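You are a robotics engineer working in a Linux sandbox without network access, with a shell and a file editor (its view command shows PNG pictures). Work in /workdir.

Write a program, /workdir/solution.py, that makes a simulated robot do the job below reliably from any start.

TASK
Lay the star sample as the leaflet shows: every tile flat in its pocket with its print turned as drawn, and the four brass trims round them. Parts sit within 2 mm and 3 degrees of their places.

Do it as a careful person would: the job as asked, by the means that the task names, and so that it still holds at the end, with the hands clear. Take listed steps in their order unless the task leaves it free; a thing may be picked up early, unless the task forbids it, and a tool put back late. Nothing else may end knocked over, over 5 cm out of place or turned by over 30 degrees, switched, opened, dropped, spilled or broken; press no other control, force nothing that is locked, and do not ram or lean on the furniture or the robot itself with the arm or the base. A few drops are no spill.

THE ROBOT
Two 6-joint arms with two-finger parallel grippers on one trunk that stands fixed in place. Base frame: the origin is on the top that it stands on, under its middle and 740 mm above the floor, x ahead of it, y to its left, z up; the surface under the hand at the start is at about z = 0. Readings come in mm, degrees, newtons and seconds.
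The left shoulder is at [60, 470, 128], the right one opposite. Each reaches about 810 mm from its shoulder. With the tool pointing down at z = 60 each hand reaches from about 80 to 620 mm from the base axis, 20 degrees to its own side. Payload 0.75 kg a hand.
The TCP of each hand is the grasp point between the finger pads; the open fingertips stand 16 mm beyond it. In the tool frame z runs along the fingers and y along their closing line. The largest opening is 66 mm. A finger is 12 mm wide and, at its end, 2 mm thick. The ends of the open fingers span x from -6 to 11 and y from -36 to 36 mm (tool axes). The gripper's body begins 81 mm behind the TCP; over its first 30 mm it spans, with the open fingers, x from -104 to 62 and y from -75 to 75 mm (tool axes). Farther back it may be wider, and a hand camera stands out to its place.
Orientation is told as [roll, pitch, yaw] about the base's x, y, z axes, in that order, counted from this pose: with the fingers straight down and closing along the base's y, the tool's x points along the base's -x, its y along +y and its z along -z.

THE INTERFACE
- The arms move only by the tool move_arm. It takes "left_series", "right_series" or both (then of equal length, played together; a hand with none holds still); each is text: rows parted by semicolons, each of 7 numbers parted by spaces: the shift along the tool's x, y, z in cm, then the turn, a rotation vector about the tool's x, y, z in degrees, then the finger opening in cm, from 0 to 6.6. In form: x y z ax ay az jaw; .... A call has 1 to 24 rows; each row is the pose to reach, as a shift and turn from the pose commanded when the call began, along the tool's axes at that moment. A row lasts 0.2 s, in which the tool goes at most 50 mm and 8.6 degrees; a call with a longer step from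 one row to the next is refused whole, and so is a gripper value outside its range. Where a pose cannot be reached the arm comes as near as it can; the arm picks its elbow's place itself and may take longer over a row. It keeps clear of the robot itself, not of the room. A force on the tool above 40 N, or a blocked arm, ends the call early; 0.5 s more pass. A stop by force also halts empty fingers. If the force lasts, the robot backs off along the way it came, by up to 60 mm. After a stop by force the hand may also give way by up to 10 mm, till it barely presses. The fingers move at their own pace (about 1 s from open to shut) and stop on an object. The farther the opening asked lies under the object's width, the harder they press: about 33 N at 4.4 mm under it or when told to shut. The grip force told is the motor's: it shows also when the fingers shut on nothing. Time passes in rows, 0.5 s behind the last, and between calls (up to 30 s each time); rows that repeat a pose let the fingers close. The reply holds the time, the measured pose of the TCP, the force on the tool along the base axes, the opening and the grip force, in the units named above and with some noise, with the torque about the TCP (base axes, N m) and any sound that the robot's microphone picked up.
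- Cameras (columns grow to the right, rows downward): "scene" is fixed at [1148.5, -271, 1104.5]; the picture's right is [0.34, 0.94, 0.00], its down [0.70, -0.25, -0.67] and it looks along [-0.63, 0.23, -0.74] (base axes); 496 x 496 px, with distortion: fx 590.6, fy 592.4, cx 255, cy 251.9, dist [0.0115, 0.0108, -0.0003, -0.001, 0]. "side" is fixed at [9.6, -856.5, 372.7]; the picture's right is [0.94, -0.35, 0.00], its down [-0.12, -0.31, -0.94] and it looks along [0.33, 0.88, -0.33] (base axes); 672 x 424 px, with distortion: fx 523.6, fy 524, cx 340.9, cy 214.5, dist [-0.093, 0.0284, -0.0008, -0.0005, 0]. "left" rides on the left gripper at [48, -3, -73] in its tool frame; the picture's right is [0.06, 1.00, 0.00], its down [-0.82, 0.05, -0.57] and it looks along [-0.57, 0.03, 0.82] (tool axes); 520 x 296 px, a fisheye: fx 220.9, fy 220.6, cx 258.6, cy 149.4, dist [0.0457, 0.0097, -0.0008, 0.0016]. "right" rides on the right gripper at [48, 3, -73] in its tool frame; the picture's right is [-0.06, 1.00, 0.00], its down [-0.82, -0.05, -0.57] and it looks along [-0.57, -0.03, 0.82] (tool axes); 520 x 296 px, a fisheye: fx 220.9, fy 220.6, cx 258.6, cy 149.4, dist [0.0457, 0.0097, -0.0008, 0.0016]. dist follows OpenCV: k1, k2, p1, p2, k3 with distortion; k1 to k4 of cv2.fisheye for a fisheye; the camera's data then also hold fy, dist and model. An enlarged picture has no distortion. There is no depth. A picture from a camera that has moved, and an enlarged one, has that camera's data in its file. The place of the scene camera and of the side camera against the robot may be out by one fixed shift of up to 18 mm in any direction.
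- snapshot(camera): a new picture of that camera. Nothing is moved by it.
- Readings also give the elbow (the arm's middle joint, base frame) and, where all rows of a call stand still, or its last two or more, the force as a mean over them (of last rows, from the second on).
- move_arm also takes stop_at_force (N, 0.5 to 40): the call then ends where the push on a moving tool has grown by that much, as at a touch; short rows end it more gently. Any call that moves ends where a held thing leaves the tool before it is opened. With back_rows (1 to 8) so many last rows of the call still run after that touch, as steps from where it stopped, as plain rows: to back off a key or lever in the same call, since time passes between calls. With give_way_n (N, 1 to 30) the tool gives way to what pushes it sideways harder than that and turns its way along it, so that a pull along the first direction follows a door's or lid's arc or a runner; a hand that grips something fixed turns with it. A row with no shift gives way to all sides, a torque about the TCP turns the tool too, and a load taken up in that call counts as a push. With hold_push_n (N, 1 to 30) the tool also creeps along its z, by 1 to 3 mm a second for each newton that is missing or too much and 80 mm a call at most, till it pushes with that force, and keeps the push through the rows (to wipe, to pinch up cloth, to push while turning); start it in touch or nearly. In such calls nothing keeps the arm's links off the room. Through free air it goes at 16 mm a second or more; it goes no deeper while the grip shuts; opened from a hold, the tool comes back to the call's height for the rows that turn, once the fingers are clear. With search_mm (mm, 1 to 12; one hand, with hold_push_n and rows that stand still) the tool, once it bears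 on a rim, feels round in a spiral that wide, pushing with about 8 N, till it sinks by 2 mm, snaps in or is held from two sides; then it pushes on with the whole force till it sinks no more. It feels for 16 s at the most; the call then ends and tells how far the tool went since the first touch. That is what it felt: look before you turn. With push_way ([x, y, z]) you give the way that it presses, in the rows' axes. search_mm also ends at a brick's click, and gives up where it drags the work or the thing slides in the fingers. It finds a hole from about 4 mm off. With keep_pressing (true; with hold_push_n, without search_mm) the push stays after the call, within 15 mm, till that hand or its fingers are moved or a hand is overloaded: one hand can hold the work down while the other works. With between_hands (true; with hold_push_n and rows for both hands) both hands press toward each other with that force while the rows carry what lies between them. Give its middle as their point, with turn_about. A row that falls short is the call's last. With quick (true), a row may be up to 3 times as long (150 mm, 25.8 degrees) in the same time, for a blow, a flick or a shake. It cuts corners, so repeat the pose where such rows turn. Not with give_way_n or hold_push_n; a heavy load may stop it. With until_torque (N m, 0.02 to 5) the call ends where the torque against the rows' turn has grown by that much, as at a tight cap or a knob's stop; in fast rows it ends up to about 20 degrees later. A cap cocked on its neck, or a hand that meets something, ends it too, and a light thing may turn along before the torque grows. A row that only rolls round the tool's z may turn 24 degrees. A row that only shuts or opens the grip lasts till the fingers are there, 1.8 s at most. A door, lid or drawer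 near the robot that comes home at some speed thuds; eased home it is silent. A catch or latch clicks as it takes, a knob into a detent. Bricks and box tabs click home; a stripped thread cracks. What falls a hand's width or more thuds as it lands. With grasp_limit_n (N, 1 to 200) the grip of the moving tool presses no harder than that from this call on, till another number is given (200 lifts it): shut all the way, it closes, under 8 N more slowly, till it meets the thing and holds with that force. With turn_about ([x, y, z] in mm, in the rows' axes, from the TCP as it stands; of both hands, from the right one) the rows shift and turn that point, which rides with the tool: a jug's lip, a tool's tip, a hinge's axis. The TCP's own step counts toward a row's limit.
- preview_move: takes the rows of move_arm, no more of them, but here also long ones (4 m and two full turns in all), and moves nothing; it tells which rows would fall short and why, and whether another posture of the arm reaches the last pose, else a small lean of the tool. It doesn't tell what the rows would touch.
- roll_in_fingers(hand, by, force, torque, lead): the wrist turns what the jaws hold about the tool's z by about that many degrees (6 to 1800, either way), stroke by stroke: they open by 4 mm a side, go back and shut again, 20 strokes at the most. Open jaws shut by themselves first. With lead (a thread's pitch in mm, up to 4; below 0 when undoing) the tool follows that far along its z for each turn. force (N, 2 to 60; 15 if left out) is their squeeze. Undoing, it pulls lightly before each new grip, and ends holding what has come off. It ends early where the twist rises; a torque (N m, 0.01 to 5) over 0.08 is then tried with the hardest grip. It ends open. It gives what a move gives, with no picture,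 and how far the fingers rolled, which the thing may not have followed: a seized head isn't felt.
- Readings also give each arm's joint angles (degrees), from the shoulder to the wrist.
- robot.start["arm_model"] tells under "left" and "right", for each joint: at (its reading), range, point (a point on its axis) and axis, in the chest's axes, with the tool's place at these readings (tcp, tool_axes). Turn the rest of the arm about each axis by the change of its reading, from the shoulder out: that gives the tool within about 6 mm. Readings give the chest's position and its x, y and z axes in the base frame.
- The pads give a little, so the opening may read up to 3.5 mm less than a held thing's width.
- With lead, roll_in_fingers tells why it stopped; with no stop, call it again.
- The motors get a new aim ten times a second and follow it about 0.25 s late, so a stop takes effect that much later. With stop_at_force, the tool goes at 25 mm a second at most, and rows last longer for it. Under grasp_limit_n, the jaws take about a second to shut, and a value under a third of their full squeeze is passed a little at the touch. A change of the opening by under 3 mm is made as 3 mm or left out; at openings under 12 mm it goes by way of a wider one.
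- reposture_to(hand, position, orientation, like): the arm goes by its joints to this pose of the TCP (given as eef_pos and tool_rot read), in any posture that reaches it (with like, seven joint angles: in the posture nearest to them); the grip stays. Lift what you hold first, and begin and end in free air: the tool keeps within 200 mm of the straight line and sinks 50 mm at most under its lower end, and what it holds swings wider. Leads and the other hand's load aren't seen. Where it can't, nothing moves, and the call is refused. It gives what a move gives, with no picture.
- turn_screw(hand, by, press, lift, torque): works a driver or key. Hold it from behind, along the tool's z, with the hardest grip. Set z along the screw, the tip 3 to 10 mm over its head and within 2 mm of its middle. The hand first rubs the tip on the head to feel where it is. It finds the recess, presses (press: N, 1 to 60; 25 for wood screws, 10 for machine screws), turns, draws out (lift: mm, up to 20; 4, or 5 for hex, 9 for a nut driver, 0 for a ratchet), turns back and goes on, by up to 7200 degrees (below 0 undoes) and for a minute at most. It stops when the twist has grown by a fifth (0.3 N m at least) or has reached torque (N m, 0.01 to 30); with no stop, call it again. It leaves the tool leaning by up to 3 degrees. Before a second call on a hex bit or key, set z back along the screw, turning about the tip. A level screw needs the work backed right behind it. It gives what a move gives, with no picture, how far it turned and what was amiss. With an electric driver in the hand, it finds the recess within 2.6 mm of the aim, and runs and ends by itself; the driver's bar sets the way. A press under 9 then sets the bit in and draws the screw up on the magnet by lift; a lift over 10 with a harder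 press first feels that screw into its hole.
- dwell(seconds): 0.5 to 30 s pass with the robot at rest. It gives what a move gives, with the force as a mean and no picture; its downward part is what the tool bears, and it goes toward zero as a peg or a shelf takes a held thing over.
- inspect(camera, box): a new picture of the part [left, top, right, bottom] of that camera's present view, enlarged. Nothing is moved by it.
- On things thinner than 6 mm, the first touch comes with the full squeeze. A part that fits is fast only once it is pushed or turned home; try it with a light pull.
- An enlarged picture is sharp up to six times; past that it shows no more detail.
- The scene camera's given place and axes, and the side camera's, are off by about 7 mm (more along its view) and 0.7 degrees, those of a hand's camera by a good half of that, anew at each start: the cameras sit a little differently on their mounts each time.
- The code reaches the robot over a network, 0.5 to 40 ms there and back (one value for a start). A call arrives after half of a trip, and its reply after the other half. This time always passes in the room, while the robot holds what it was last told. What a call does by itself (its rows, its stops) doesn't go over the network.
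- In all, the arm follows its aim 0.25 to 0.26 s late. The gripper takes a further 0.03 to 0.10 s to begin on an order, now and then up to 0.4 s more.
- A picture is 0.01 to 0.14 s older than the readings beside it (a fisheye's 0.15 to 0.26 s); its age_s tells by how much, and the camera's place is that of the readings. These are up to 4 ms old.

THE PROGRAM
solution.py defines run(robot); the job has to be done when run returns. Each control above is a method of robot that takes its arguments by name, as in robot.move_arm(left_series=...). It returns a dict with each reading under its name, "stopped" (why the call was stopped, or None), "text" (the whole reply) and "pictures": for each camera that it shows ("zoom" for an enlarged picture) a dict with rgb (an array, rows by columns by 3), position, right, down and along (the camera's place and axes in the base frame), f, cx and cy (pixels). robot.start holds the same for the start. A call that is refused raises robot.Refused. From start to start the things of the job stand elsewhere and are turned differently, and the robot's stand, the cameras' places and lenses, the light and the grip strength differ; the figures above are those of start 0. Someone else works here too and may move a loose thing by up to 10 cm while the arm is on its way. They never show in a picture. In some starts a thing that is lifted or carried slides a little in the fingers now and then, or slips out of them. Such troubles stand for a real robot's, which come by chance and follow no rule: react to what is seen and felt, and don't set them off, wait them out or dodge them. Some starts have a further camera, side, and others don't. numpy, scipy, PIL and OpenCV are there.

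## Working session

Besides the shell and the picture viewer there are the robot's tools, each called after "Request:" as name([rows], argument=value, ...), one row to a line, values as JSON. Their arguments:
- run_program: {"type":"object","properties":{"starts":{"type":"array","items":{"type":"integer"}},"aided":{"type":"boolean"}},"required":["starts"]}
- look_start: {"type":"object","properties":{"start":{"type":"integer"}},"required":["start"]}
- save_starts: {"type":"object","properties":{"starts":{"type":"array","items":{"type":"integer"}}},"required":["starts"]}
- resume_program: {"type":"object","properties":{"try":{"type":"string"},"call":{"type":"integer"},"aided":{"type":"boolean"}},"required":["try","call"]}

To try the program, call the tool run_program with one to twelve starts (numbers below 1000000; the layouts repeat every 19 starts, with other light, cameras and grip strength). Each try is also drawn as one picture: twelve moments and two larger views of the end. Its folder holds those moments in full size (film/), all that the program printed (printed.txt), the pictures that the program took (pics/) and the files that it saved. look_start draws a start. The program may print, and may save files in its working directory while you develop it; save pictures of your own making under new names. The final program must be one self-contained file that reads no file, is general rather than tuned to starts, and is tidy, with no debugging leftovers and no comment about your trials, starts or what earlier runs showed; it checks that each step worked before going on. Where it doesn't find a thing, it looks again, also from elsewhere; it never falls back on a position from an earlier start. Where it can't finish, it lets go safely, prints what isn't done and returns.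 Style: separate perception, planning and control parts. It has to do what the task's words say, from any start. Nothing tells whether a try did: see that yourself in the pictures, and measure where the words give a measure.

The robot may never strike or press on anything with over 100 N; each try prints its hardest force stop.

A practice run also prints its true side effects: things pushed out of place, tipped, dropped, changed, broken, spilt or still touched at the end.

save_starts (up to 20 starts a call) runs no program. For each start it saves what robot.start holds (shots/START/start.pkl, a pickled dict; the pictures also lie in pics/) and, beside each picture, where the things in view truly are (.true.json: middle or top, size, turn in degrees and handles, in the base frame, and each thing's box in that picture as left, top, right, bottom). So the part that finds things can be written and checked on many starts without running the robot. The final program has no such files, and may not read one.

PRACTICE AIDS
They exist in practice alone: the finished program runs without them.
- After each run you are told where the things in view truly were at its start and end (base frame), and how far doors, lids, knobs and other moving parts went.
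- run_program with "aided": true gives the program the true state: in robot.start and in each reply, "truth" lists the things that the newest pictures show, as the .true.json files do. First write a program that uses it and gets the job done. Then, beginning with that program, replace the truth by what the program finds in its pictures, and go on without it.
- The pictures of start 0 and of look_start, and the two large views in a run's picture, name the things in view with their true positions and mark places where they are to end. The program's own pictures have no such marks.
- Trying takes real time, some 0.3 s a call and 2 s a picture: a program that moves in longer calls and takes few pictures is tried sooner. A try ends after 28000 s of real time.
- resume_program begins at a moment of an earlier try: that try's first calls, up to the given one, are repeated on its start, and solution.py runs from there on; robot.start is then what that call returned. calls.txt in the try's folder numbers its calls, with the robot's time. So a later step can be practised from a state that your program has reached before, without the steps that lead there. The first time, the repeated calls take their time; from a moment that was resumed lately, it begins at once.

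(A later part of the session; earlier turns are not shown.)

```bash
cd /workdir; wc -l src/*.py; cat dev/b.sh; cat src/a_common.py src/b_shapes.py
```

```text
  114 src/a_common.py
  183 src/b_shapes.py
  212 src/c_fit.py
  200 src/d_find.py
  108 src/e_kin.py
  234 src/f_plan.py
  172 src/g_arm.py
  259 src/h_bench.py
  227 src/i_hands.py
  175 src/j_job.py
 1884 total
#!/bin/sh
cd /workdir/dev; cat ../src/[a-z]_*.py "$@" wrap.py > ../solution.py; python3 -m py_compile ../solution.py
"""Lay the star sample: sixteen tiles into the setting grid, then the four brass trims round them.

The arms are soft and their readings are degrees off, so every grasp and every setting-down is steered
by the hand's own camera: edge models of the grid, the parts and the fingers are fitted to each picture.
Lengths are in mm, angles in degrees; a pose is a 4 x 4 matrix, a twist a shift and a rotation vector.
"""
import copy
import itertools

import cv2
import numpy as np
from scipy.optimize import least_squares, linear_sum_assignment
from scipy.spatial.transform import Rotation

# ======================================================================================================
# Geometry
# ======================================================================================================

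TOOL_DOWN, UP = np.diag([-1.0, 1.0, -1.0]), np.array([0.0, 0.0, 1.0])


def pose(position=(0, 0, 0), turn=(0, 0, 0)):
    """The pose with this position and this rotation vector."""
    result = np.eye(4)
    result[:3, :3] = cv2.Rodrigues(np.radians(np.asarray(turn, float)))[0]
    result[:3, 3] = position
    return result


def frame(position, axes):
    """The pose with this position whose axes are the given columns."""
    result = np.eye(4)
    result[:3, :3] = Rotation.from_matrix(axes).as_matrix()
    result[:3, 3] = position
    return result


def tool_pose(position, yaw=0.0, lean=0.0):
    """A tool that points down, turned by yaw and leaning about its closing line."""
    return pose(position, (0, 0, yaw)) @ frame((0, 0, 0), TOOL_DOWN) @ pose(turn=(0, lean, 0))


def inverse(a):
    return np.linalg.inv(a)


def carry(a, points):
    return np.asarray(points, float) @ a[:3, :3].T + a[:3, 3]


def twist_between(a, b):
    """The twist, in the outer axes and about a's origin, that takes a to b."""
    turn = Rotation.from_matrix(b[:3, :3] @ a[:3, :3].T).as_rotvec()
    return np.r_[b[:3, 3] - a[:3, 3], np.degrees(turn)]


def twisted(a, twist):
    result = pose(turn=twist[3:]) @ a
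    result[:3, 3] = a[:3, 3] + twist[:3]
    return result


def raised(a, height):
    return pose((0, 0, height)) @ a


def backed(tool, distance):
    """The tool drawn back from what it grips, at right angles to its closing line."""
    return pose(heading(tool)[:, 2] * distance) @ tool


def yaw_of(a):
    return np.degrees(np.arctan2(a[1, 0], a[0, 0]))


def bearing(a):
    """Which way a's y axis points, seen from above."""
    return np.degrees(np.arctan2(a[1, 1], a[0, 1]))


def heading(a):
    """The axes whose y is a's y and whose z points up as far as it can."""
    x = unit(np.cross(a[:3, 1], UP))
    return np.transpose([x, a[:3, 1], np.cross(x, a[:3, 1])])


def aligned(a, direction):
    """The pose a, turned by the least angle that lays one of its axes along the direction."""
    along = direction @ a[:3, :3]
    axis = a[:3, np.abs(along).argmax()] * np.sign(along[np.abs(along).argmax()])
    turn = np.cross(axis, direction)
    return twisted(a, np.r_[0, 0, 0, unit(turn) * np.degrees(np.arcsin(np.linalg.norm(turn)))])


def spread_of(shift, turn, axes=np.eye(3)):
    """The covariance of a pose with these standard deviations along and about the given axes."""
    both = np.kron(np.eye(2), axes)
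    return both @ np.diag(np.r_[np.broadcast_to(shift, 3), np.broadcast_to(turn, 3)] ** 2.0) @ both.T


def tilt_of(a):
    """The angle between the vertical and the nearest of a's axes."""
    return np.degrees(np.arccos(min(np.abs(a[2, :3]).max(), 1)))


def wrapped(angle, period=360.0):
    return (angle + period / 2) % period - period / 2


def unit(vectors):
    vectors = np.asarray(vectors, float)
    return vectors / (np.linalg.norm(vectors, axis=-1, keepdims=True) + 1e-12)


# ======================================================================================================
# What the things look like
# ======================================================================================================

TILE_SIDE, TILE_HEIGHT, TILE_FACE, TILE_CHAMFER = 50.0, 12.0, 24.9, 0.7
TRIM_LENGTH, TRIM_WIDTH, TRIM_HEIGHT = 238.0, 12.0, 18.0
BOARD_TOP = 12.0
PITCH, FLOOR, RIB_TOP, RIM_TOP, RIM_INNER, RIM_OUTER = 53.0, 14.0, 17.9, 20.0, 120.0, 130.0
FINGERTIP, FULL_OPENING = np.array([2.7, 0.0, 16.0]), 66.0


class Shape:
    """Sample points on a thing's edges, the spots that tell its faces' colours, and its corners.

    An edge shows where exactly one of its two faces is turned to the camera; an edge with a single
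    face shows whenever that face does. Its paint says what lies on its inner side. A shiny face that is
    seen at a sine under grazing only mirrors what lies round it, and counts as hidden.
    """

    def __init__(self, corners=(), grazing=0.0):
        self.corners, self.grazing = np.array(corners, float).reshape(-1, 3), grazing
        self.point, self.along, self.inward, self.first, self.second = (np.zeros((0, 3)) for _ in range(5))
        self.paint, self.edge = np.zeros(0, "U8"), np.zeros(0, int)
        self.spots = {}

    def add_edge(self, start, end, inside, paint, first, second=(0, 0, 0), step=3.0, margin=2.0):
        start, end = np.array(start, float), np.array(end, float)
        length, along = np.linalg.norm(end - start), unit(end - start)
        count = max(2, int((length - 2 * margin) / step) + 1)
        points = start + np.linspace(margin, length - margin, count)[:, None] * along
        inward = inside - start - along * np.dot(inside - start, along)
        self.point = np.vstack([self.point, points])
        for name, value in (("along", along), ("inward", unit(inward)), ("first", first), ("second", second)):
            setattr(self, name, np.vstack([getattr(self, name), np.tile(value, (count, 1))]))
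        self.paint = np.append(self.paint, [paint] * count)
        self.edge = np.append(self.edge, [len(self.edge)] * count)

    def add_top(self, outline, paint, **spacing):
        """The edges round a level, convex patch of one colour."""
        outline = np.array(outline, float)
        for start, end in zip(outline, np.roll(outline, -1, 0)):
            self.add_edge(start, end, outline.mean(0), paint, (0, 0, 1), **spacing)
        self.spots[paint] = np.vstack([outline.mean(0) + k * (outline - outline.mean(0)) for k in (0.15, 0.3, 0.45)])

    def add_bar(self, start, end, paint, **spacing):
        """The long edges of a convex bar, given by the outlines of its two ends."""
        start, end = np.array(start, float), np.array(end, float)
        middle = (start.mean(0) + end.mean(0)) / 2
        normals = unit(np.cross(np.roll(start, -1, 0) - start, end - start))
        normals *= np.sign(((start - middle) * normals).sum(1))[:, None]
        for k in range(len(start)):
            self.add_edge(start[k], end[k], middle, paint, normals[k - 1], normals[k], **spacing)


def tile_shape(kind):
    """A tile about the middle of its underside; the light half has its right angle at (+x, +y).

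    The print runs down over a small chamfer, so its outline lies a little under the top.
    """
    a, b, h, low = TILE_SIDE / 2, TILE_FACE, TILE_HEIGHT, TILE_HEIGHT - TILE_CHAMFER
    shape = Shape(list(itertools.product((-a, a), (-a, a), (0, h))))
    if kind == "corner":
        shape.add_top([(b, b, low), (-b, b, low), (-b, -b, low), (b, -b, low)], "light")
        shape.spots["light"] = np.array([(x * r, y * r, h) for x in (-1, 1) for y in (-1, 1) for r in (13, 16, 19)])
    else:
        shape.add_top([(b, b, low), (-b, b, low), (b, -b, low)], "light", margin=4.0)
        shape.add_top([(-b, -b, low), (b, -b, low), (-b, b, low)], "navy", margin=4.0)
        shape.point[np.abs(shape.point[:, :2].sum(1)) < 0.1, 2] = h
    return shape


def trim_shape():
    """A trim about the middle of its underside: it runs along x and has its long side at +y.

    Its chamfers show now as brass and now as a gleam, so its edges are taken to run along their middles.
    """
    def end_outline(inset):
        a, w, low, high = TRIM_LENGTH / 2 - inset, TRIM_WIDTH / 2 - inset, inset, TRIM_HEIGHT - inset
        return np.array([(a, w, low), (a, w, high), (a - 2 * w, -w, high), (a - 2 * w, -w, low)])
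    shape, end = Shape(np.vstack([end_outline(0), end_outline(0) * (-1, 1, 1)]), grazing=0.2), end_outline(0.25)
    shape.add_bar(end, end * (-1, 1, 1), "brass", step=4.0)
    for sign in (1, -1):
        outline, mitre = end * (sign, 1, 1), unit((sign, -1, 0))
        inside = np.array([sign * (TRIM_LENGTH / 2 - 1.5 * TRIM_WIDTH), 0, TRIM_HEIGHT / 2])
        for k, beside in enumerate([(0, 1, 0), (0, 0, 1), (0, -1, 0), (0, 0, -1)]):
            shape.add_edge(outline[k], outline[(k + 1) % 4], inside, "brass", mitre, beside, step=2.0)
    return shape


def grid_shape():
    """The setting grid about the middle of its underside: green ribs between the pockets and a green rim."""
    shape = Shape()
    rib = [(-1.0, FLOOR), (0.0, RIB_TOP), (1.0, FLOOR)]
    rim = [(RIM_INNER, FLOOR), (RIM_INNER, 18.0), (RIM_INNER + 2, RIM_TOP), (RIM_OUTER, RIM_TOP), (RIM_OUTER, FLOOR)]
    for order in ([0, 1, 2], [1, 0, 2]):
        for line, cell in itertools.product(range(-2, 3), range(-2, 2)):
            ends = [np.array([(line * PITCH + u, v * PITCH, z) for u, z in rib])[:, order] for v in (cell, cell + 1)]
            shape.add_bar(*ends, "rib", step=5.0, margin=7.0)
        for sign in (1, -1):
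            ends = [np.array([(sign * u, v, z) for u, z in rim])[:, order] for v in (-112, 112)]
            shape.add_bar(*ends, "rim", step=5.0)
    return shape


def finger_points(opening, sign, points):
    """Points on one finger, given from the middle of its inner end, in the tool's axes."""
    return FINGERTIP + (np.array(points, float) + (0, opening / 2, 0)) * (1, sign, 1)


def finger_shape(opening):
    """The outline of both fingers' ends as the hand's camera sees them."""
    shape = Shape()
    for sign in (1, -1):
        near, far, far_up, back, back_up, inside = finger_points(
            opening, sign, [(5, 0, 0), (-5, 0, 0), (-19, 3.8, -40), (5, 1.6, 0), (13.1, 19.2, -40), (0, 5, -20)])
        shape.add_edge(near, far, inside, "dark", (0, 0, -1), step=0.7, margin=1.5)
        shape.add_edge(far, far_up, inside, "dark", (0, 0, -1), step=2.0, margin=3.0)
        shape.add_edge(back, back_up, inside, "dark", (0, 0, -1), step=2.0)
    return shape


def finger_corners(opening):
    """The corners of a convex solid round each finger."""
    solid = [(5, 0, 0), (-5, 0, 0), (5, 2, 0), (-5, 2, 0), (-32, 7, -76), (-32, 30, -76), (18, 7, -62), (18, 30, -62)]
    return [finger_points(opening, sign, solid) for sign in (1, -1)]


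SHAPES = {"centre": tile_shape("centre"), "point": tile_shape("point"), "corner": tile_shape("corner"),
          "trim": trim_shape(), "grid": grid_shape()}


class Thing:
    """A thing of some kind, where it is believed to be, and the covariance (spread) of that pose.

    A rough trim has only been seen as a yellow bar: which way round it lies is not known yet.
    """

    def __init__(self, kind, place, shape=None, rough=False):
        self.kind, self.pose, self.shape, self.rough = kind, place, shape or SHAPES[kind], rough
        self.spread = spread_of(6.0, 6.0)

    def carried(self, a):
        """A copy of this thing, moved by a."""
        other, both = copy.copy(self), np.kron(np.eye(2), a[:3, :3])
        other.pose, other.spread = a @ self.pose, both @ self.spread @ both.T
        return other

    def learn(self, place, spread):
        """Merge in a measured pose; returns whether it agreed with the belief, which else gives way."""
        gap = twist_between(self.pose, place)
        agrees = gap @ np.linalg.solve(self.spread + spread, gap) < 30
        if not agrees:
            self.spread = self.spread + spread_of(3.0, 3.0)
        gain = self.spread @ np.linalg.inv(self.spread + spread)
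        self.pose, self.spread = twisted(self.pose, gain @ gap), self.spread - gain @ self.spread
        return agrees

    @property
    def position(self):
        return self.pose[:3, 3]

    @property
    def corners(self):
        return carry(self.pose, self.shape.corners)

    @property
    def middle(self):
        return carry(self.pose, (self.shape.corners.min(0) + self.shape.corners.max(0)) / 2)

    @property
    def top(self):
        return self.corners[:, 2].max()

    @property
    def bottom(self):
        return self.corners[:, 2].min()

    def distance(self, points):
        """How far the nearest of the points is from the box round this thing."""
        local, corners = carry(inverse(self.pose), points), self.shape.corners
        return np.linalg.norm(local - np.clip(local, corners.min(0), corners.max(0)), axis=1).min()
```

```bash
cd /workdir; cat src/c_fit.py src/d_find.py
```

```text
# ======================================================================================================
# Perception: fitting edge models to a picture
# ======================================================================================================

class View:
    """One picture of a hand's camera, with where the tool is believed to have been."""

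    def __init__(self, picture, mount, tool, opening, white=(1.0, 1.0, 1.0)):
        self.rgb = cv2.GaussianBlur(picture["rgb"].astype(np.float32), (0, 0), 0.7) / np.float32(white)
        self.focus, self.middle = picture["f"], np.array([picture["cx"], picture["cy"]], float)
        self.size = np.array(self.rgb.shape[1::-1])
        self.mount, self.tool, self.opening = mount, tool, opening
        self.riders = finger_corners(opening)

    @property
    def camera(self):
        return self.tool @ self.mount

    def in_camera(self, points):
        camera = self.camera
        return (points - camera[:3, 3]) @ camera[:3, :3]

    def project(self, points):
        local = self.in_camera(points)
        return local[..., :2] / np.maximum(local[..., 2:], 1.0) * self.focus + self.middle

    def sample(self, pixels, image=None):
        pixels = pixels.astype(np.float32)
        return cv2.remap(self.rgb if image is None else image, pixels[..., 0], pixels[..., 1], cv2.INTER_LINEAR,
                         borderMode=cv2.BORDER_REPLICATE)

    def cover(self, things, margin=4):
        """Per pixel, the height of the highest thing that shows there; what rides on the tool is above all."""
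        cover = np.zeros(self.rgb.shape[:2], np.float32)
        solids = [(corners[:, 2].max(), corners) for corners in (thing.corners for thing in things) if len(corners)]
        solids += [(1e4, carry(self.tool, corners)) for corners in self.riders]
        for height, corners in sorted(solids, key=lambda solid: solid[0]):
            corners = self.before_camera(corners)
            if len(corners) > 2:
                outline = cv2.convexHull(self.project(corners).round().astype(np.int32))
                cv2.fillConvexPoly(cover, outline, float(height))
        return cv2.dilate(cover, np.ones((2 * margin + 1,) * 2, np.uint8))

    def before_camera(self, corners, nearest=8.0):
        """The corners of that part of a convex solid which lies before the camera."""
        depth = self.in_camera(corners)[:, 2] - nearest
        cuts = [corners[i] + (corners[j] - corners[i]) * depth[i] / (depth[i] - depth[j])
                for i in np.flatnonzero(depth > 0) for j in np.flatnonzero(depth <= 0)]
        return np.vstack([corners[depth > 0], *cuts])

    def shows(self, points, cover, height):
        """Which of the points are in the picture and not behind anything higher than height."""
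        pixels = self.project(points)
        inside = (self.in_camera(points)[..., 2] > 15) & ((pixels > 4) & (pixels < self.size - 5)).all(-1)
        column, row = np.moveaxis(np.clip(pixels, 0, self.size - 1).astype(int), -1, 0)
        return inside & (cover[row, column] <= height)

    def colours(self, points, cover, height):
        """The colours of those points that show."""
        points = points[self.shows(points, cover, height)]
        return self.sample(self.project(points)[None])[0] if len(points) else np.zeros((0, 3))


def greenness(colours):
    return colours[..., 1] - colours[..., 0]


def yellowness(colours):
    return np.log((colours[..., 1] + 6) / (colours[..., 2] + 6))


def without_glare(colours):
    """Very bright colours, less the white that glare has added."""
    return np.maximum(colours - np.maximum(colours[..., 1:2] - 170, 0), 0)


def colour_change(difference):
    """The size of a difference of colours, where a change of brightness alone, as by shading, counts little."""
    return np.linalg.norm(difference - 0.7 * difference.mean(-1, keepdims=True), axis=-1)


def edge_signals(colours, paint, face_colour):
    """Along each search line: a signal that rises into the paint, and how well each spot matches it."""
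    level = colours.mean((1, 2))[:, None] + 12
    if paint in ("rib", "rim"):
        signal = 2 * greenness(colours) / level
        return signal, np.clip((2 * colours[..., 1] - 2 * colours[..., ::2].max(2)) / level / 0.2, 0.05, 1)
    if paint == "dark":
        signal = -(colours.mean(2) + 2 * np.ptp(colours, axis=2)) / level
        return signal, np.ones_like(signal)
    if paint == "brass":
        signal = yellowness(without_glare(colours))
        return signal, np.clip((signal - 0.45) / 0.3, 0.05, 1)
    signal = -1.6 * colour_change(np.log((colours + 8) / (face_colour + 8)))
    return signal, 1 / (1 + (signal / 0.25) ** 2)


class Edges:
    """Where the edges of one thing were found in a picture, searching reach pixels to either side.

    The points of one edge err alike, so together they weigh only as much as two.
    """

    def __init__(self, view, thing, cover, reach, paints=None):
        shape, turn = thing.shape, thing.pose[:3, :3]
        height = thing.top + 2.5 if len(shape.corners) else 1.0
        points = carry(thing.pose, shape.point)
        sight = unit(view.camera[:3, 3] - points) @ turn
        use = ((shape.first * sight).sum(1) > shape.grazing) != ((shape.second * sight).sum(1) > shape.grazing)
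        use &= view.shows(points, cover, height)
        if paints:
            use &= np.isin(shape.paint, paints)
        points, paint = points[use], shape.paint[use]
        pixels = view.project(points)
        along = view.project(points + shape.along[use] @ turn.T) - pixels
        across, extent = unit(along)[:, ::-1] * (-1, 1), np.linalg.norm(along, axis=1)
        across *= np.sign(((view.project(points + shape.inward[use] @ turn.T) - pixels) * across).sum(1))[:, None]
        offset, strength = np.zeros(len(points)), np.zeros(len(points))
        for name in set(paint):
            rows = paint == name
            colour = face_colour(view, thing, name, cover, height) if name in shape.spots else 0.0
            if colour is not None:
                offset[rows], strength[rows] = self.search(view, pixels[rows], across[rows], name, colour, reach)
        found = strength > 0.03
        self.expected, self.extent = len(points), extent[found] * len(points) / max(extent.sum(), 1e-9)
        self.index = np.flatnonzero(use)[found]
        self.weight = 2 / np.maximum(np.bincount(shape.edge[use], minlength=1)[shape.edge[self.index]], 4)
        self.across, self.pixels = across[found], (pixels + offset[:, None] * across)[found]
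        self.thing, self.view = thing, view

    @staticmethod
    def search(view, pixels, across, paint, colour, reach):
        step = 0.5 if reach < 8 else 1.0
        span = np.arange(-reach - 3, reach + 3.01, step)
        lines = pixels[:, None] + span[:, None] * across[:, None]
        colours = np.mean([view.sample(lines + k * across[:, None, ::-1] * (-1, 1)) for k in (-3, -1, 1, 3)], 0)
        signal, match = edge_signals(colours, paint, colour)
        one = int(1 / step)
        rise = (np.roll(signal, -one, 1) - np.roll(signal, one, 1)) / 2
        score = np.minimum(rise, 0.1 + rise / 4) * np.roll(match, -2 * one, 1) / (1 + 0.5 * (span / reach) ** 2)
        score[:, np.abs(span) > reach] = -1
        rows, best = np.arange(len(pixels)), score.argmax(1)
        strength = score[rows, best]
        change = colour_change(np.roll(colours, -one, 1) - np.roll(colours, one, 1))
        for _ in range(one):
            best = best + np.argmax([change[rows, best + k] for k in (-1, 0, 1)], 0) - 1
        before, peak, after = (change[rows, best + k] for k in (-1, 0, 1))
        fraction = np.clip((before - after) / np.minimum(before - 2 * peak + after, -1e-9) / 2, -1, 1)
        return span[best] + step * fraction, strength

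    def errors(self):
        """The edges' distances from the model in pixels, and how these change as the points move."""
        view = self.view
        points = carry(self.thing.pose, self.thing.shape.point[self.index])
        local = view.in_camera(points)
        slope = np.c_[self.across, -(self.across * local[:, :2]).sum(1) / local[:, 2]] * view.focus / local[:, 2:]
        return ((view.project(points) - self.pixels) * self.across).sum(1), slope @ view.camera[:3, :3].T, points

    def count(self, tolerance=1.2):
        """How many edge points were found where the model has them; those that show small count less."""
        return self.extent[np.abs(self.errors()[0]) < tolerance].sum()

    def share(self, tolerance=1.2):
        return self.count(tolerance) / max(self.expected, 8)


def face_colour(view, thing, paint, cover, height):
    colours = view.colours(carry(thing.pose, thing.shape.spots[paint]), cover, height)
    return np.median(colours, 0) if len(colours) else None


def narrowing(reach):
    """Search widths in pixels, from reach down to the finest."""
    return np.geomspace(max(reach, 3.0), 2.0, int(np.log(max(reach, 3.0) / 2) / 0.45) + 2)


def fit(view, things, reaches, tool=None, free=None, others=(), paints=None):
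    """Move the view's tool and the free things till the things' edges match the picture.

    tool is the spread within which the tool may move (None: it is fixed), and free maps a thing to such
    a spread. others only hide things. Returns each thing's Edges, with the spread that is left to it.
    """
    free = free or {}
    priors = [(view.tool, spread_of(1e-3, 1e-3) if tool is None else tool), *((t.pose, free[t]) for t in free)]
    priors = [(expected, np.linalg.inv(spread)) for expected, spread in priors]
    slot = {thing: 6 * (k + 1) for k, thing in enumerate(free)}
    for reach in reaches:
        cover = view.cover([*things, *others])
        found = {thing: Edges(view, thing, cover, reach, paints) for thing in things}
        for scale in np.array([0.6, 0.3, 0.15, 0.15]) * reach:
            size = 6 * len(priors)
            matrix, pull = np.zeros((size, size)), np.zeros(size)
            for k, (now, (expected, spring)) in enumerate(zip([view.tool, *(t.pose for t in free)], priors)):
                matrix[6 * k:6 * k + 6, 6 * k:6 * k + 6] = spring
                pull[6 * k:6 * k + 6] = spring @ twist_between(now, expected)
            for thing, edges in found.items():
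                error, slope, points = edges.errors()
                rows = np.zeros((len(error), size))
                rows[:, :6] = -np.c_[slope, np.radians(np.cross(points - view.tool[:3, 3], slope))]
                if thing in slot:
                    rows[:, slot[thing]:slot[thing] + 6] = np.c_[slope, np.radians(np.cross(points - thing.position, slope))]
                weight = edges.weight / (1 + (error / max(scale, 0.5)) ** 2) ** 2 / max(scale, 1.0) ** 2
                matrix += rows.T @ (rows * weight[:, None])
                pull -= rows.T @ (weight * error)
            step = np.linalg.solve(matrix, pull)
            view.tool = twisted(view.tool, step[:6])
            for thing, k in slot.items():
                thing.pose = twisted(thing.pose, step[k:k + 6])
                found[thing].spread = np.linalg.inv(matrix[k:k + 6, k:k + 6])
    return found


# ======================================================================================================
# Perception: finding things in a picture
# ======================================================================================================

class Plan:
    """A picture redrawn as the plan of one level: rows run along the base's x, columns along its y."""

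    def __init__(self, view, level, middle, half, step, others=()):
        self.step = step
        ticks = np.arange(-half, half + step / 2, step)
        self.points = np.stack(np.meshgrid(middle[0] + ticks, middle[1] + ticks, [level], indexing="ij"), -1)[:, :, 0]
        self.rgb = view.sample(view.project(self.points))
        self.seen = view.shows(self.points, view.cover(others), level + 2.5)

    def stencil(self, half, yaw):
        """The coordinates, in axes turned by yaw, of the cells of a square patch."""
        ticks = np.arange(-int(half / self.step), int(half / self.step) + 1) * self.step
        x, y = np.meshgrid(ticks, ticks, indexing="ij")
        c, s = np.cos(np.radians(yaw)), np.sin(np.radians(yaw))
        return c * x + s * y, c * y - s * x

    def summed(self, values, kernel):
        return cv2.filter2D((values * self.seen).astype(np.float32), -1, kernel.astype(np.float32),
                            borderType=cv2.BORDER_CONSTANT)

    def peaks(self, score, least, apart):
        """The cells where score is at least least and the highest within apart, the best first."""
        size = 2 * int(apart / self.step) + 1
        cells = np.argwhere((score >= least) & (score == cv2.dilate(score, np.ones((size, size), np.uint8))))
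        return sorted(map(tuple, cells), key=lambda cell: -score[cell])


def grid_guess(view, middle=(300.0, 0.0)):
    """The rough pose of the grid's green rim in a picture from high above, or None."""
    plan = Plan(view, RIM_TOP, middle, 300.0, 3.0)
    green = (plan.rgb[..., 1] - plan.rgb[..., ::2].max(2)) / (plan.rgb.mean(2) + 12) > 0.1
    yaws, scores = np.arange(-44.0, 45.0, 2.0), []
    for yaw in yaws:
        x, y = plan.stencil(200.0, yaw)
        ring = np.exp(-0.5 * ((np.maximum(abs(x), abs(y)) - (RIM_INNER + RIM_OUTER) / 2) / 9.0) ** 2)
        scores.append(plan.summed(green, ring / ring.sum()))
    turn, row, column = np.unravel_index(np.argmax(scores), np.shape(scores))
    if scores[turn][row, column] < 0.12:
        return None
    return pose((*plan.points[row, column, :2], 0.0), (0, 0, yaws[turn]))


def locate_grid(view, places, parts):
    """The pose of the grid, with these parts at these places in it, or None; the view's tool is fitted to it."""
    guess = grid_guess(view)
    if guess is None:
        return None
    believed, grid = view.tool, Thing("grid", guess)
    others = [Thing(part.kind, guess @ place) for part, place in zip(parts, places)]
    fit(view, [grid], (20, 14, 10, 6), tool=spread_of(30, 5), others=others, paints=["rim"])
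    if fit(view, [grid], (5, 3, 2), tool=spread_of(30, 5), others=others)[grid].share() < 0.5:
        return None
    place = believed @ inverse(view.tool) @ guess
    place = pose((*place[:2, 3], 0), (0, 0, yaw_of(place)))
    view.tool = place @ inverse(guess) @ view.tool
    return place


def fit_fingers(views):
    """How the camera's mount has to be corrected for the fingers to show where they do, or None."""
    view = copy.copy(views[-1])
    view.tool, view.riders, view.rgb = np.eye(4), [], np.mean([each.rgb for each in views], 0)
    fingers = Thing("fingers", np.eye(4), finger_shape(view.opening))
    found = fit(view, [fingers], (30, 20, 10, 5, 3), free={fingers: spread_of(5.0, 0.3)})
    return inverse(fingers.pose) if found[fingers].share() > 0.8 else None


def colour_votes(rgb):
    """For navy, light (white or pale blue) and yellow: per cell, +1 where it has that colour and -1 where not."""
    blue, green = -yellowness(rgb), np.log((rgb[..., 1] + 6) / (rgb[..., 0] + 6))
    navy = np.clip((blue - 0.14) / 0.04, -1, 1)
    light = np.minimum(-navy, np.clip(np.minimum(blue + 0.1, 0.16 - green) / 0.03, -1, 1))
    return navy, light, np.clip((-0.45 - blue) / 0.1, -1, 1)


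def tile_guesses(plan):
    """Rough tiles, wherever the plan shows a tile's print."""
    navy, light, yellow = colour_votes(plan.rgb)
    labels, scores = [], []
    for yaw in np.arange(0.0, 360.0, 7.5):
        x, y = plan.stencil(36.0, yaw)
        face = np.maximum(abs(x), abs(y)) < 23.5
        bright, dark = face & (x + y > 2), face & (x + y < -2)
        dark_score = plan.summed(navy, dark / dark.sum())
        for kind, votes in (("point", light), ("centre", yellow)):
            bright_score = plan.summed(votes, bright / bright.sum())
            labels.append((kind, yaw))
            scores.append(np.minimum(bright_score, dark_score) / 2 + (bright_score + dark_score) / 4)
        if yaw < 90:
            reach = np.maximum(abs(x), abs(y)) + 2.6 * np.minimum(abs(x), abs(y))
            star, ground = reach < 16, face & (reach > 25)
            star_score, ground_score = plan.summed(navy, star / star.sum()), plan.summed(light, ground / ground.sum())
            labels.append(("corner", yaw))
            scores.append(np.minimum(star_score + 0.2, ground_score) / 2 + (star_score + ground_score) / 4)
    best, guesses = np.argmax(scores, 0), []
    for cell in plan.peaks(np.max(scores, 0), 0.55, 24.0):
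        kind, yaw = labels[best[cell]]
        tile = Thing(kind, pose(plan.points[cell] - (0, 0, TILE_HEIGHT), (0, 0, yaw)))
        if all(np.linalg.norm(tile.position - other.position) > 35 for other in guesses):
            guesses.append(tile)
    return guesses


def refine_loose(view, thing, others, reaches, shift, turn):
    """Fit a thing that lies about where it is believed to; returns its Edges. A trim's roll does not show."""
    spread = spread_of(shift, (0.3 if thing.kind == "trim" else turn, turn, turn), thing.pose[:3, :3])
    return fit(view, [thing], reaches, free={thing: spread}, others=others)[thing]


def pixels_per_mm(view, point):
    return view.focus / max(view.in_camera(np.asarray(point, float))[2], 40.0)


def shows_print(view, tile):
    """Whether the two halves of a tile differ in colour as they should, as far as they show."""
    if "navy" not in tile.shape.spots:
        return True
    cover = view.cover([])
    light, navy = (face_colour(view, tile, paint, cover, 1.0) for paint in ("light", "navy"))
    if light is None or navy is None:
        return True
    contrast = yellowness(light) - yellowness(navy)
    return contrast > 0.6 if tile.kind == "centre" else 0 < contrast < 0.9


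def find_tiles(view, middle, half, laid=()):
    """The tiles that a picture shows round middle, apart from the laid ones."""
    tiles = []
    for tile in tile_guesses(Plan(view, FLOOR + TILE_HEIGHT, middle, half, 2.0)):
        if all(np.linalg.norm(tile.position - part.position) > 7 for part in laid):
            scale = pixels_per_mm(view, tile.position)
            edges = refine_loose(view, tile, [], [max(2.5, scale * reach) for reach in (5, 4, 2.5, 1.5, 1)], 12.0, 6.0)
            if edges.share() > 0.6 and edges.expected > 0.6 * len(tile.shape.point):
                tiles.append(tile)
    return tiles


def misfit(view, part, place, others):
    """How far a part's upper corners show from those of its place, along and across it; inf if it does not show."""
    reaches = narrowing(4 * pixels_per_mm(view, part.position))
    if refine_loose(view, part, others, reaches, 3.0, 4.0).share(1.6) < 0.6 or not shows_print(view, part):
        return np.full(2, np.inf)
    upper, camera = part.shape.corners[part.shape.corners[:, 2] > 0], carry(inverse(place), view.camera[:3, 3])
    rays = carry(inverse(place) @ part.pose, upper) - camera
    return np.abs(camera + rays * (upper - camera)[:, 2:] / rays[:, 2:] - upper).max(0)[:2]


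def bar_guesses(view, middle, half, known=()):
    """The rough poses of the long yellow bars that a picture shows round middle, apart from the known things."""
    plan = Plan(view, BOARD_TOP + TRIM_HEIGHT / 2, middle, half, 3.0)
    votes, guesses = colour_votes(plan.rgb)[2], []
    votes[~view.shows(plan.points, view.cover(known, margin=2), 1.0)] = 0
    yaws = np.arange(-90.0, 90.0, 1.5)
    bars = [(abs(x) < TRIM_LENGTH / 2) * np.exp(-0.5 * (y / 3.0) ** 2)
            for x, y in (plan.stencil(TRIM_LENGTH / 2, yaw) for yaw in yaws)]
    while len(guesses) < 4:
        scores = np.array([plan.summed(votes, bar / bar.sum()) for bar in bars])
        turn, row, column = np.unravel_index(scores.argmax(), scores.shape)
        if scores[turn, row, column] < 0.35:
            break
        guesses.append(pose(plan.points[row, column], (0, 0, yaws[turn])))
        local = np.abs(carry(inverse(guesses[-1]), plan.points))
        votes[(local[..., 0] < TRIM_LENGTH / 2 + 20) & (local[..., 1] < 17) & (votes > 0)] = -0.2
    return guesses


def outline_score(view, trim, others):
    """How much brass a trim's outline takes in, less all else that it takes in; in pixels."""
    inside = (view.cover([trim], margin=0) > 0) & (view.cover(others, margin=0) < trim.top)
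    return colour_votes(view.rgb[inside])[2].sum()


def ends_seen(edges):
    """At how many of a trim's two ends the edges were found in place."""
    shape = edges.thing.shape
    index = edges.index[np.abs(edges.errors()[0]) < 1.2]
    ends = shape.point[index[np.abs(shape.along[index, 0]) < 0.9], 0]
    return int((ends > 0).sum() > 2) + int((ends < 0).sum() > 2)


def identify_trim(view, guess, others=()):
    """The trim, standing either way round or lying on its side, that best explains a yellow bar; or None."""
    camera, fits = view.camera[:3, 3], []
    reaches = [max(2.5, pixels_per_mm(view, guess[:3, 3]) * reach) for reach in (10, 7, 4, 2.5, 1.5, 1)]
    for (flip, roll), level in itertools.product(((0, 0), (180, 0), (0, 90), (0, -90)), (8.0, 21.0, 35.0)):
        middle = camera + (guess[:3, 3] - camera) * (level - camera[2]) / (guess[2, 3] - camera[2])
        place = pose(middle, (0, 0, yaw_of(guess) + flip)) @ pose(turn=(roll, 0, 0)) @ pose((0, 0, -TRIM_HEIGHT / 2))
        edges = refine_loose(view, Thing("trim", place), others, reaches, 12.0, 3.0)
        fits.append((outline_score(view, edges.thing, others), edges))
    identify_trim.fits = fits
    edges = max(fits, key=lambda each: each[0])[1]
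    edges.thing.spread = edges.spread
    return edges.thing if edges.share(1.6) > 0.55 and ends_seen(edges) == 2 else None
```

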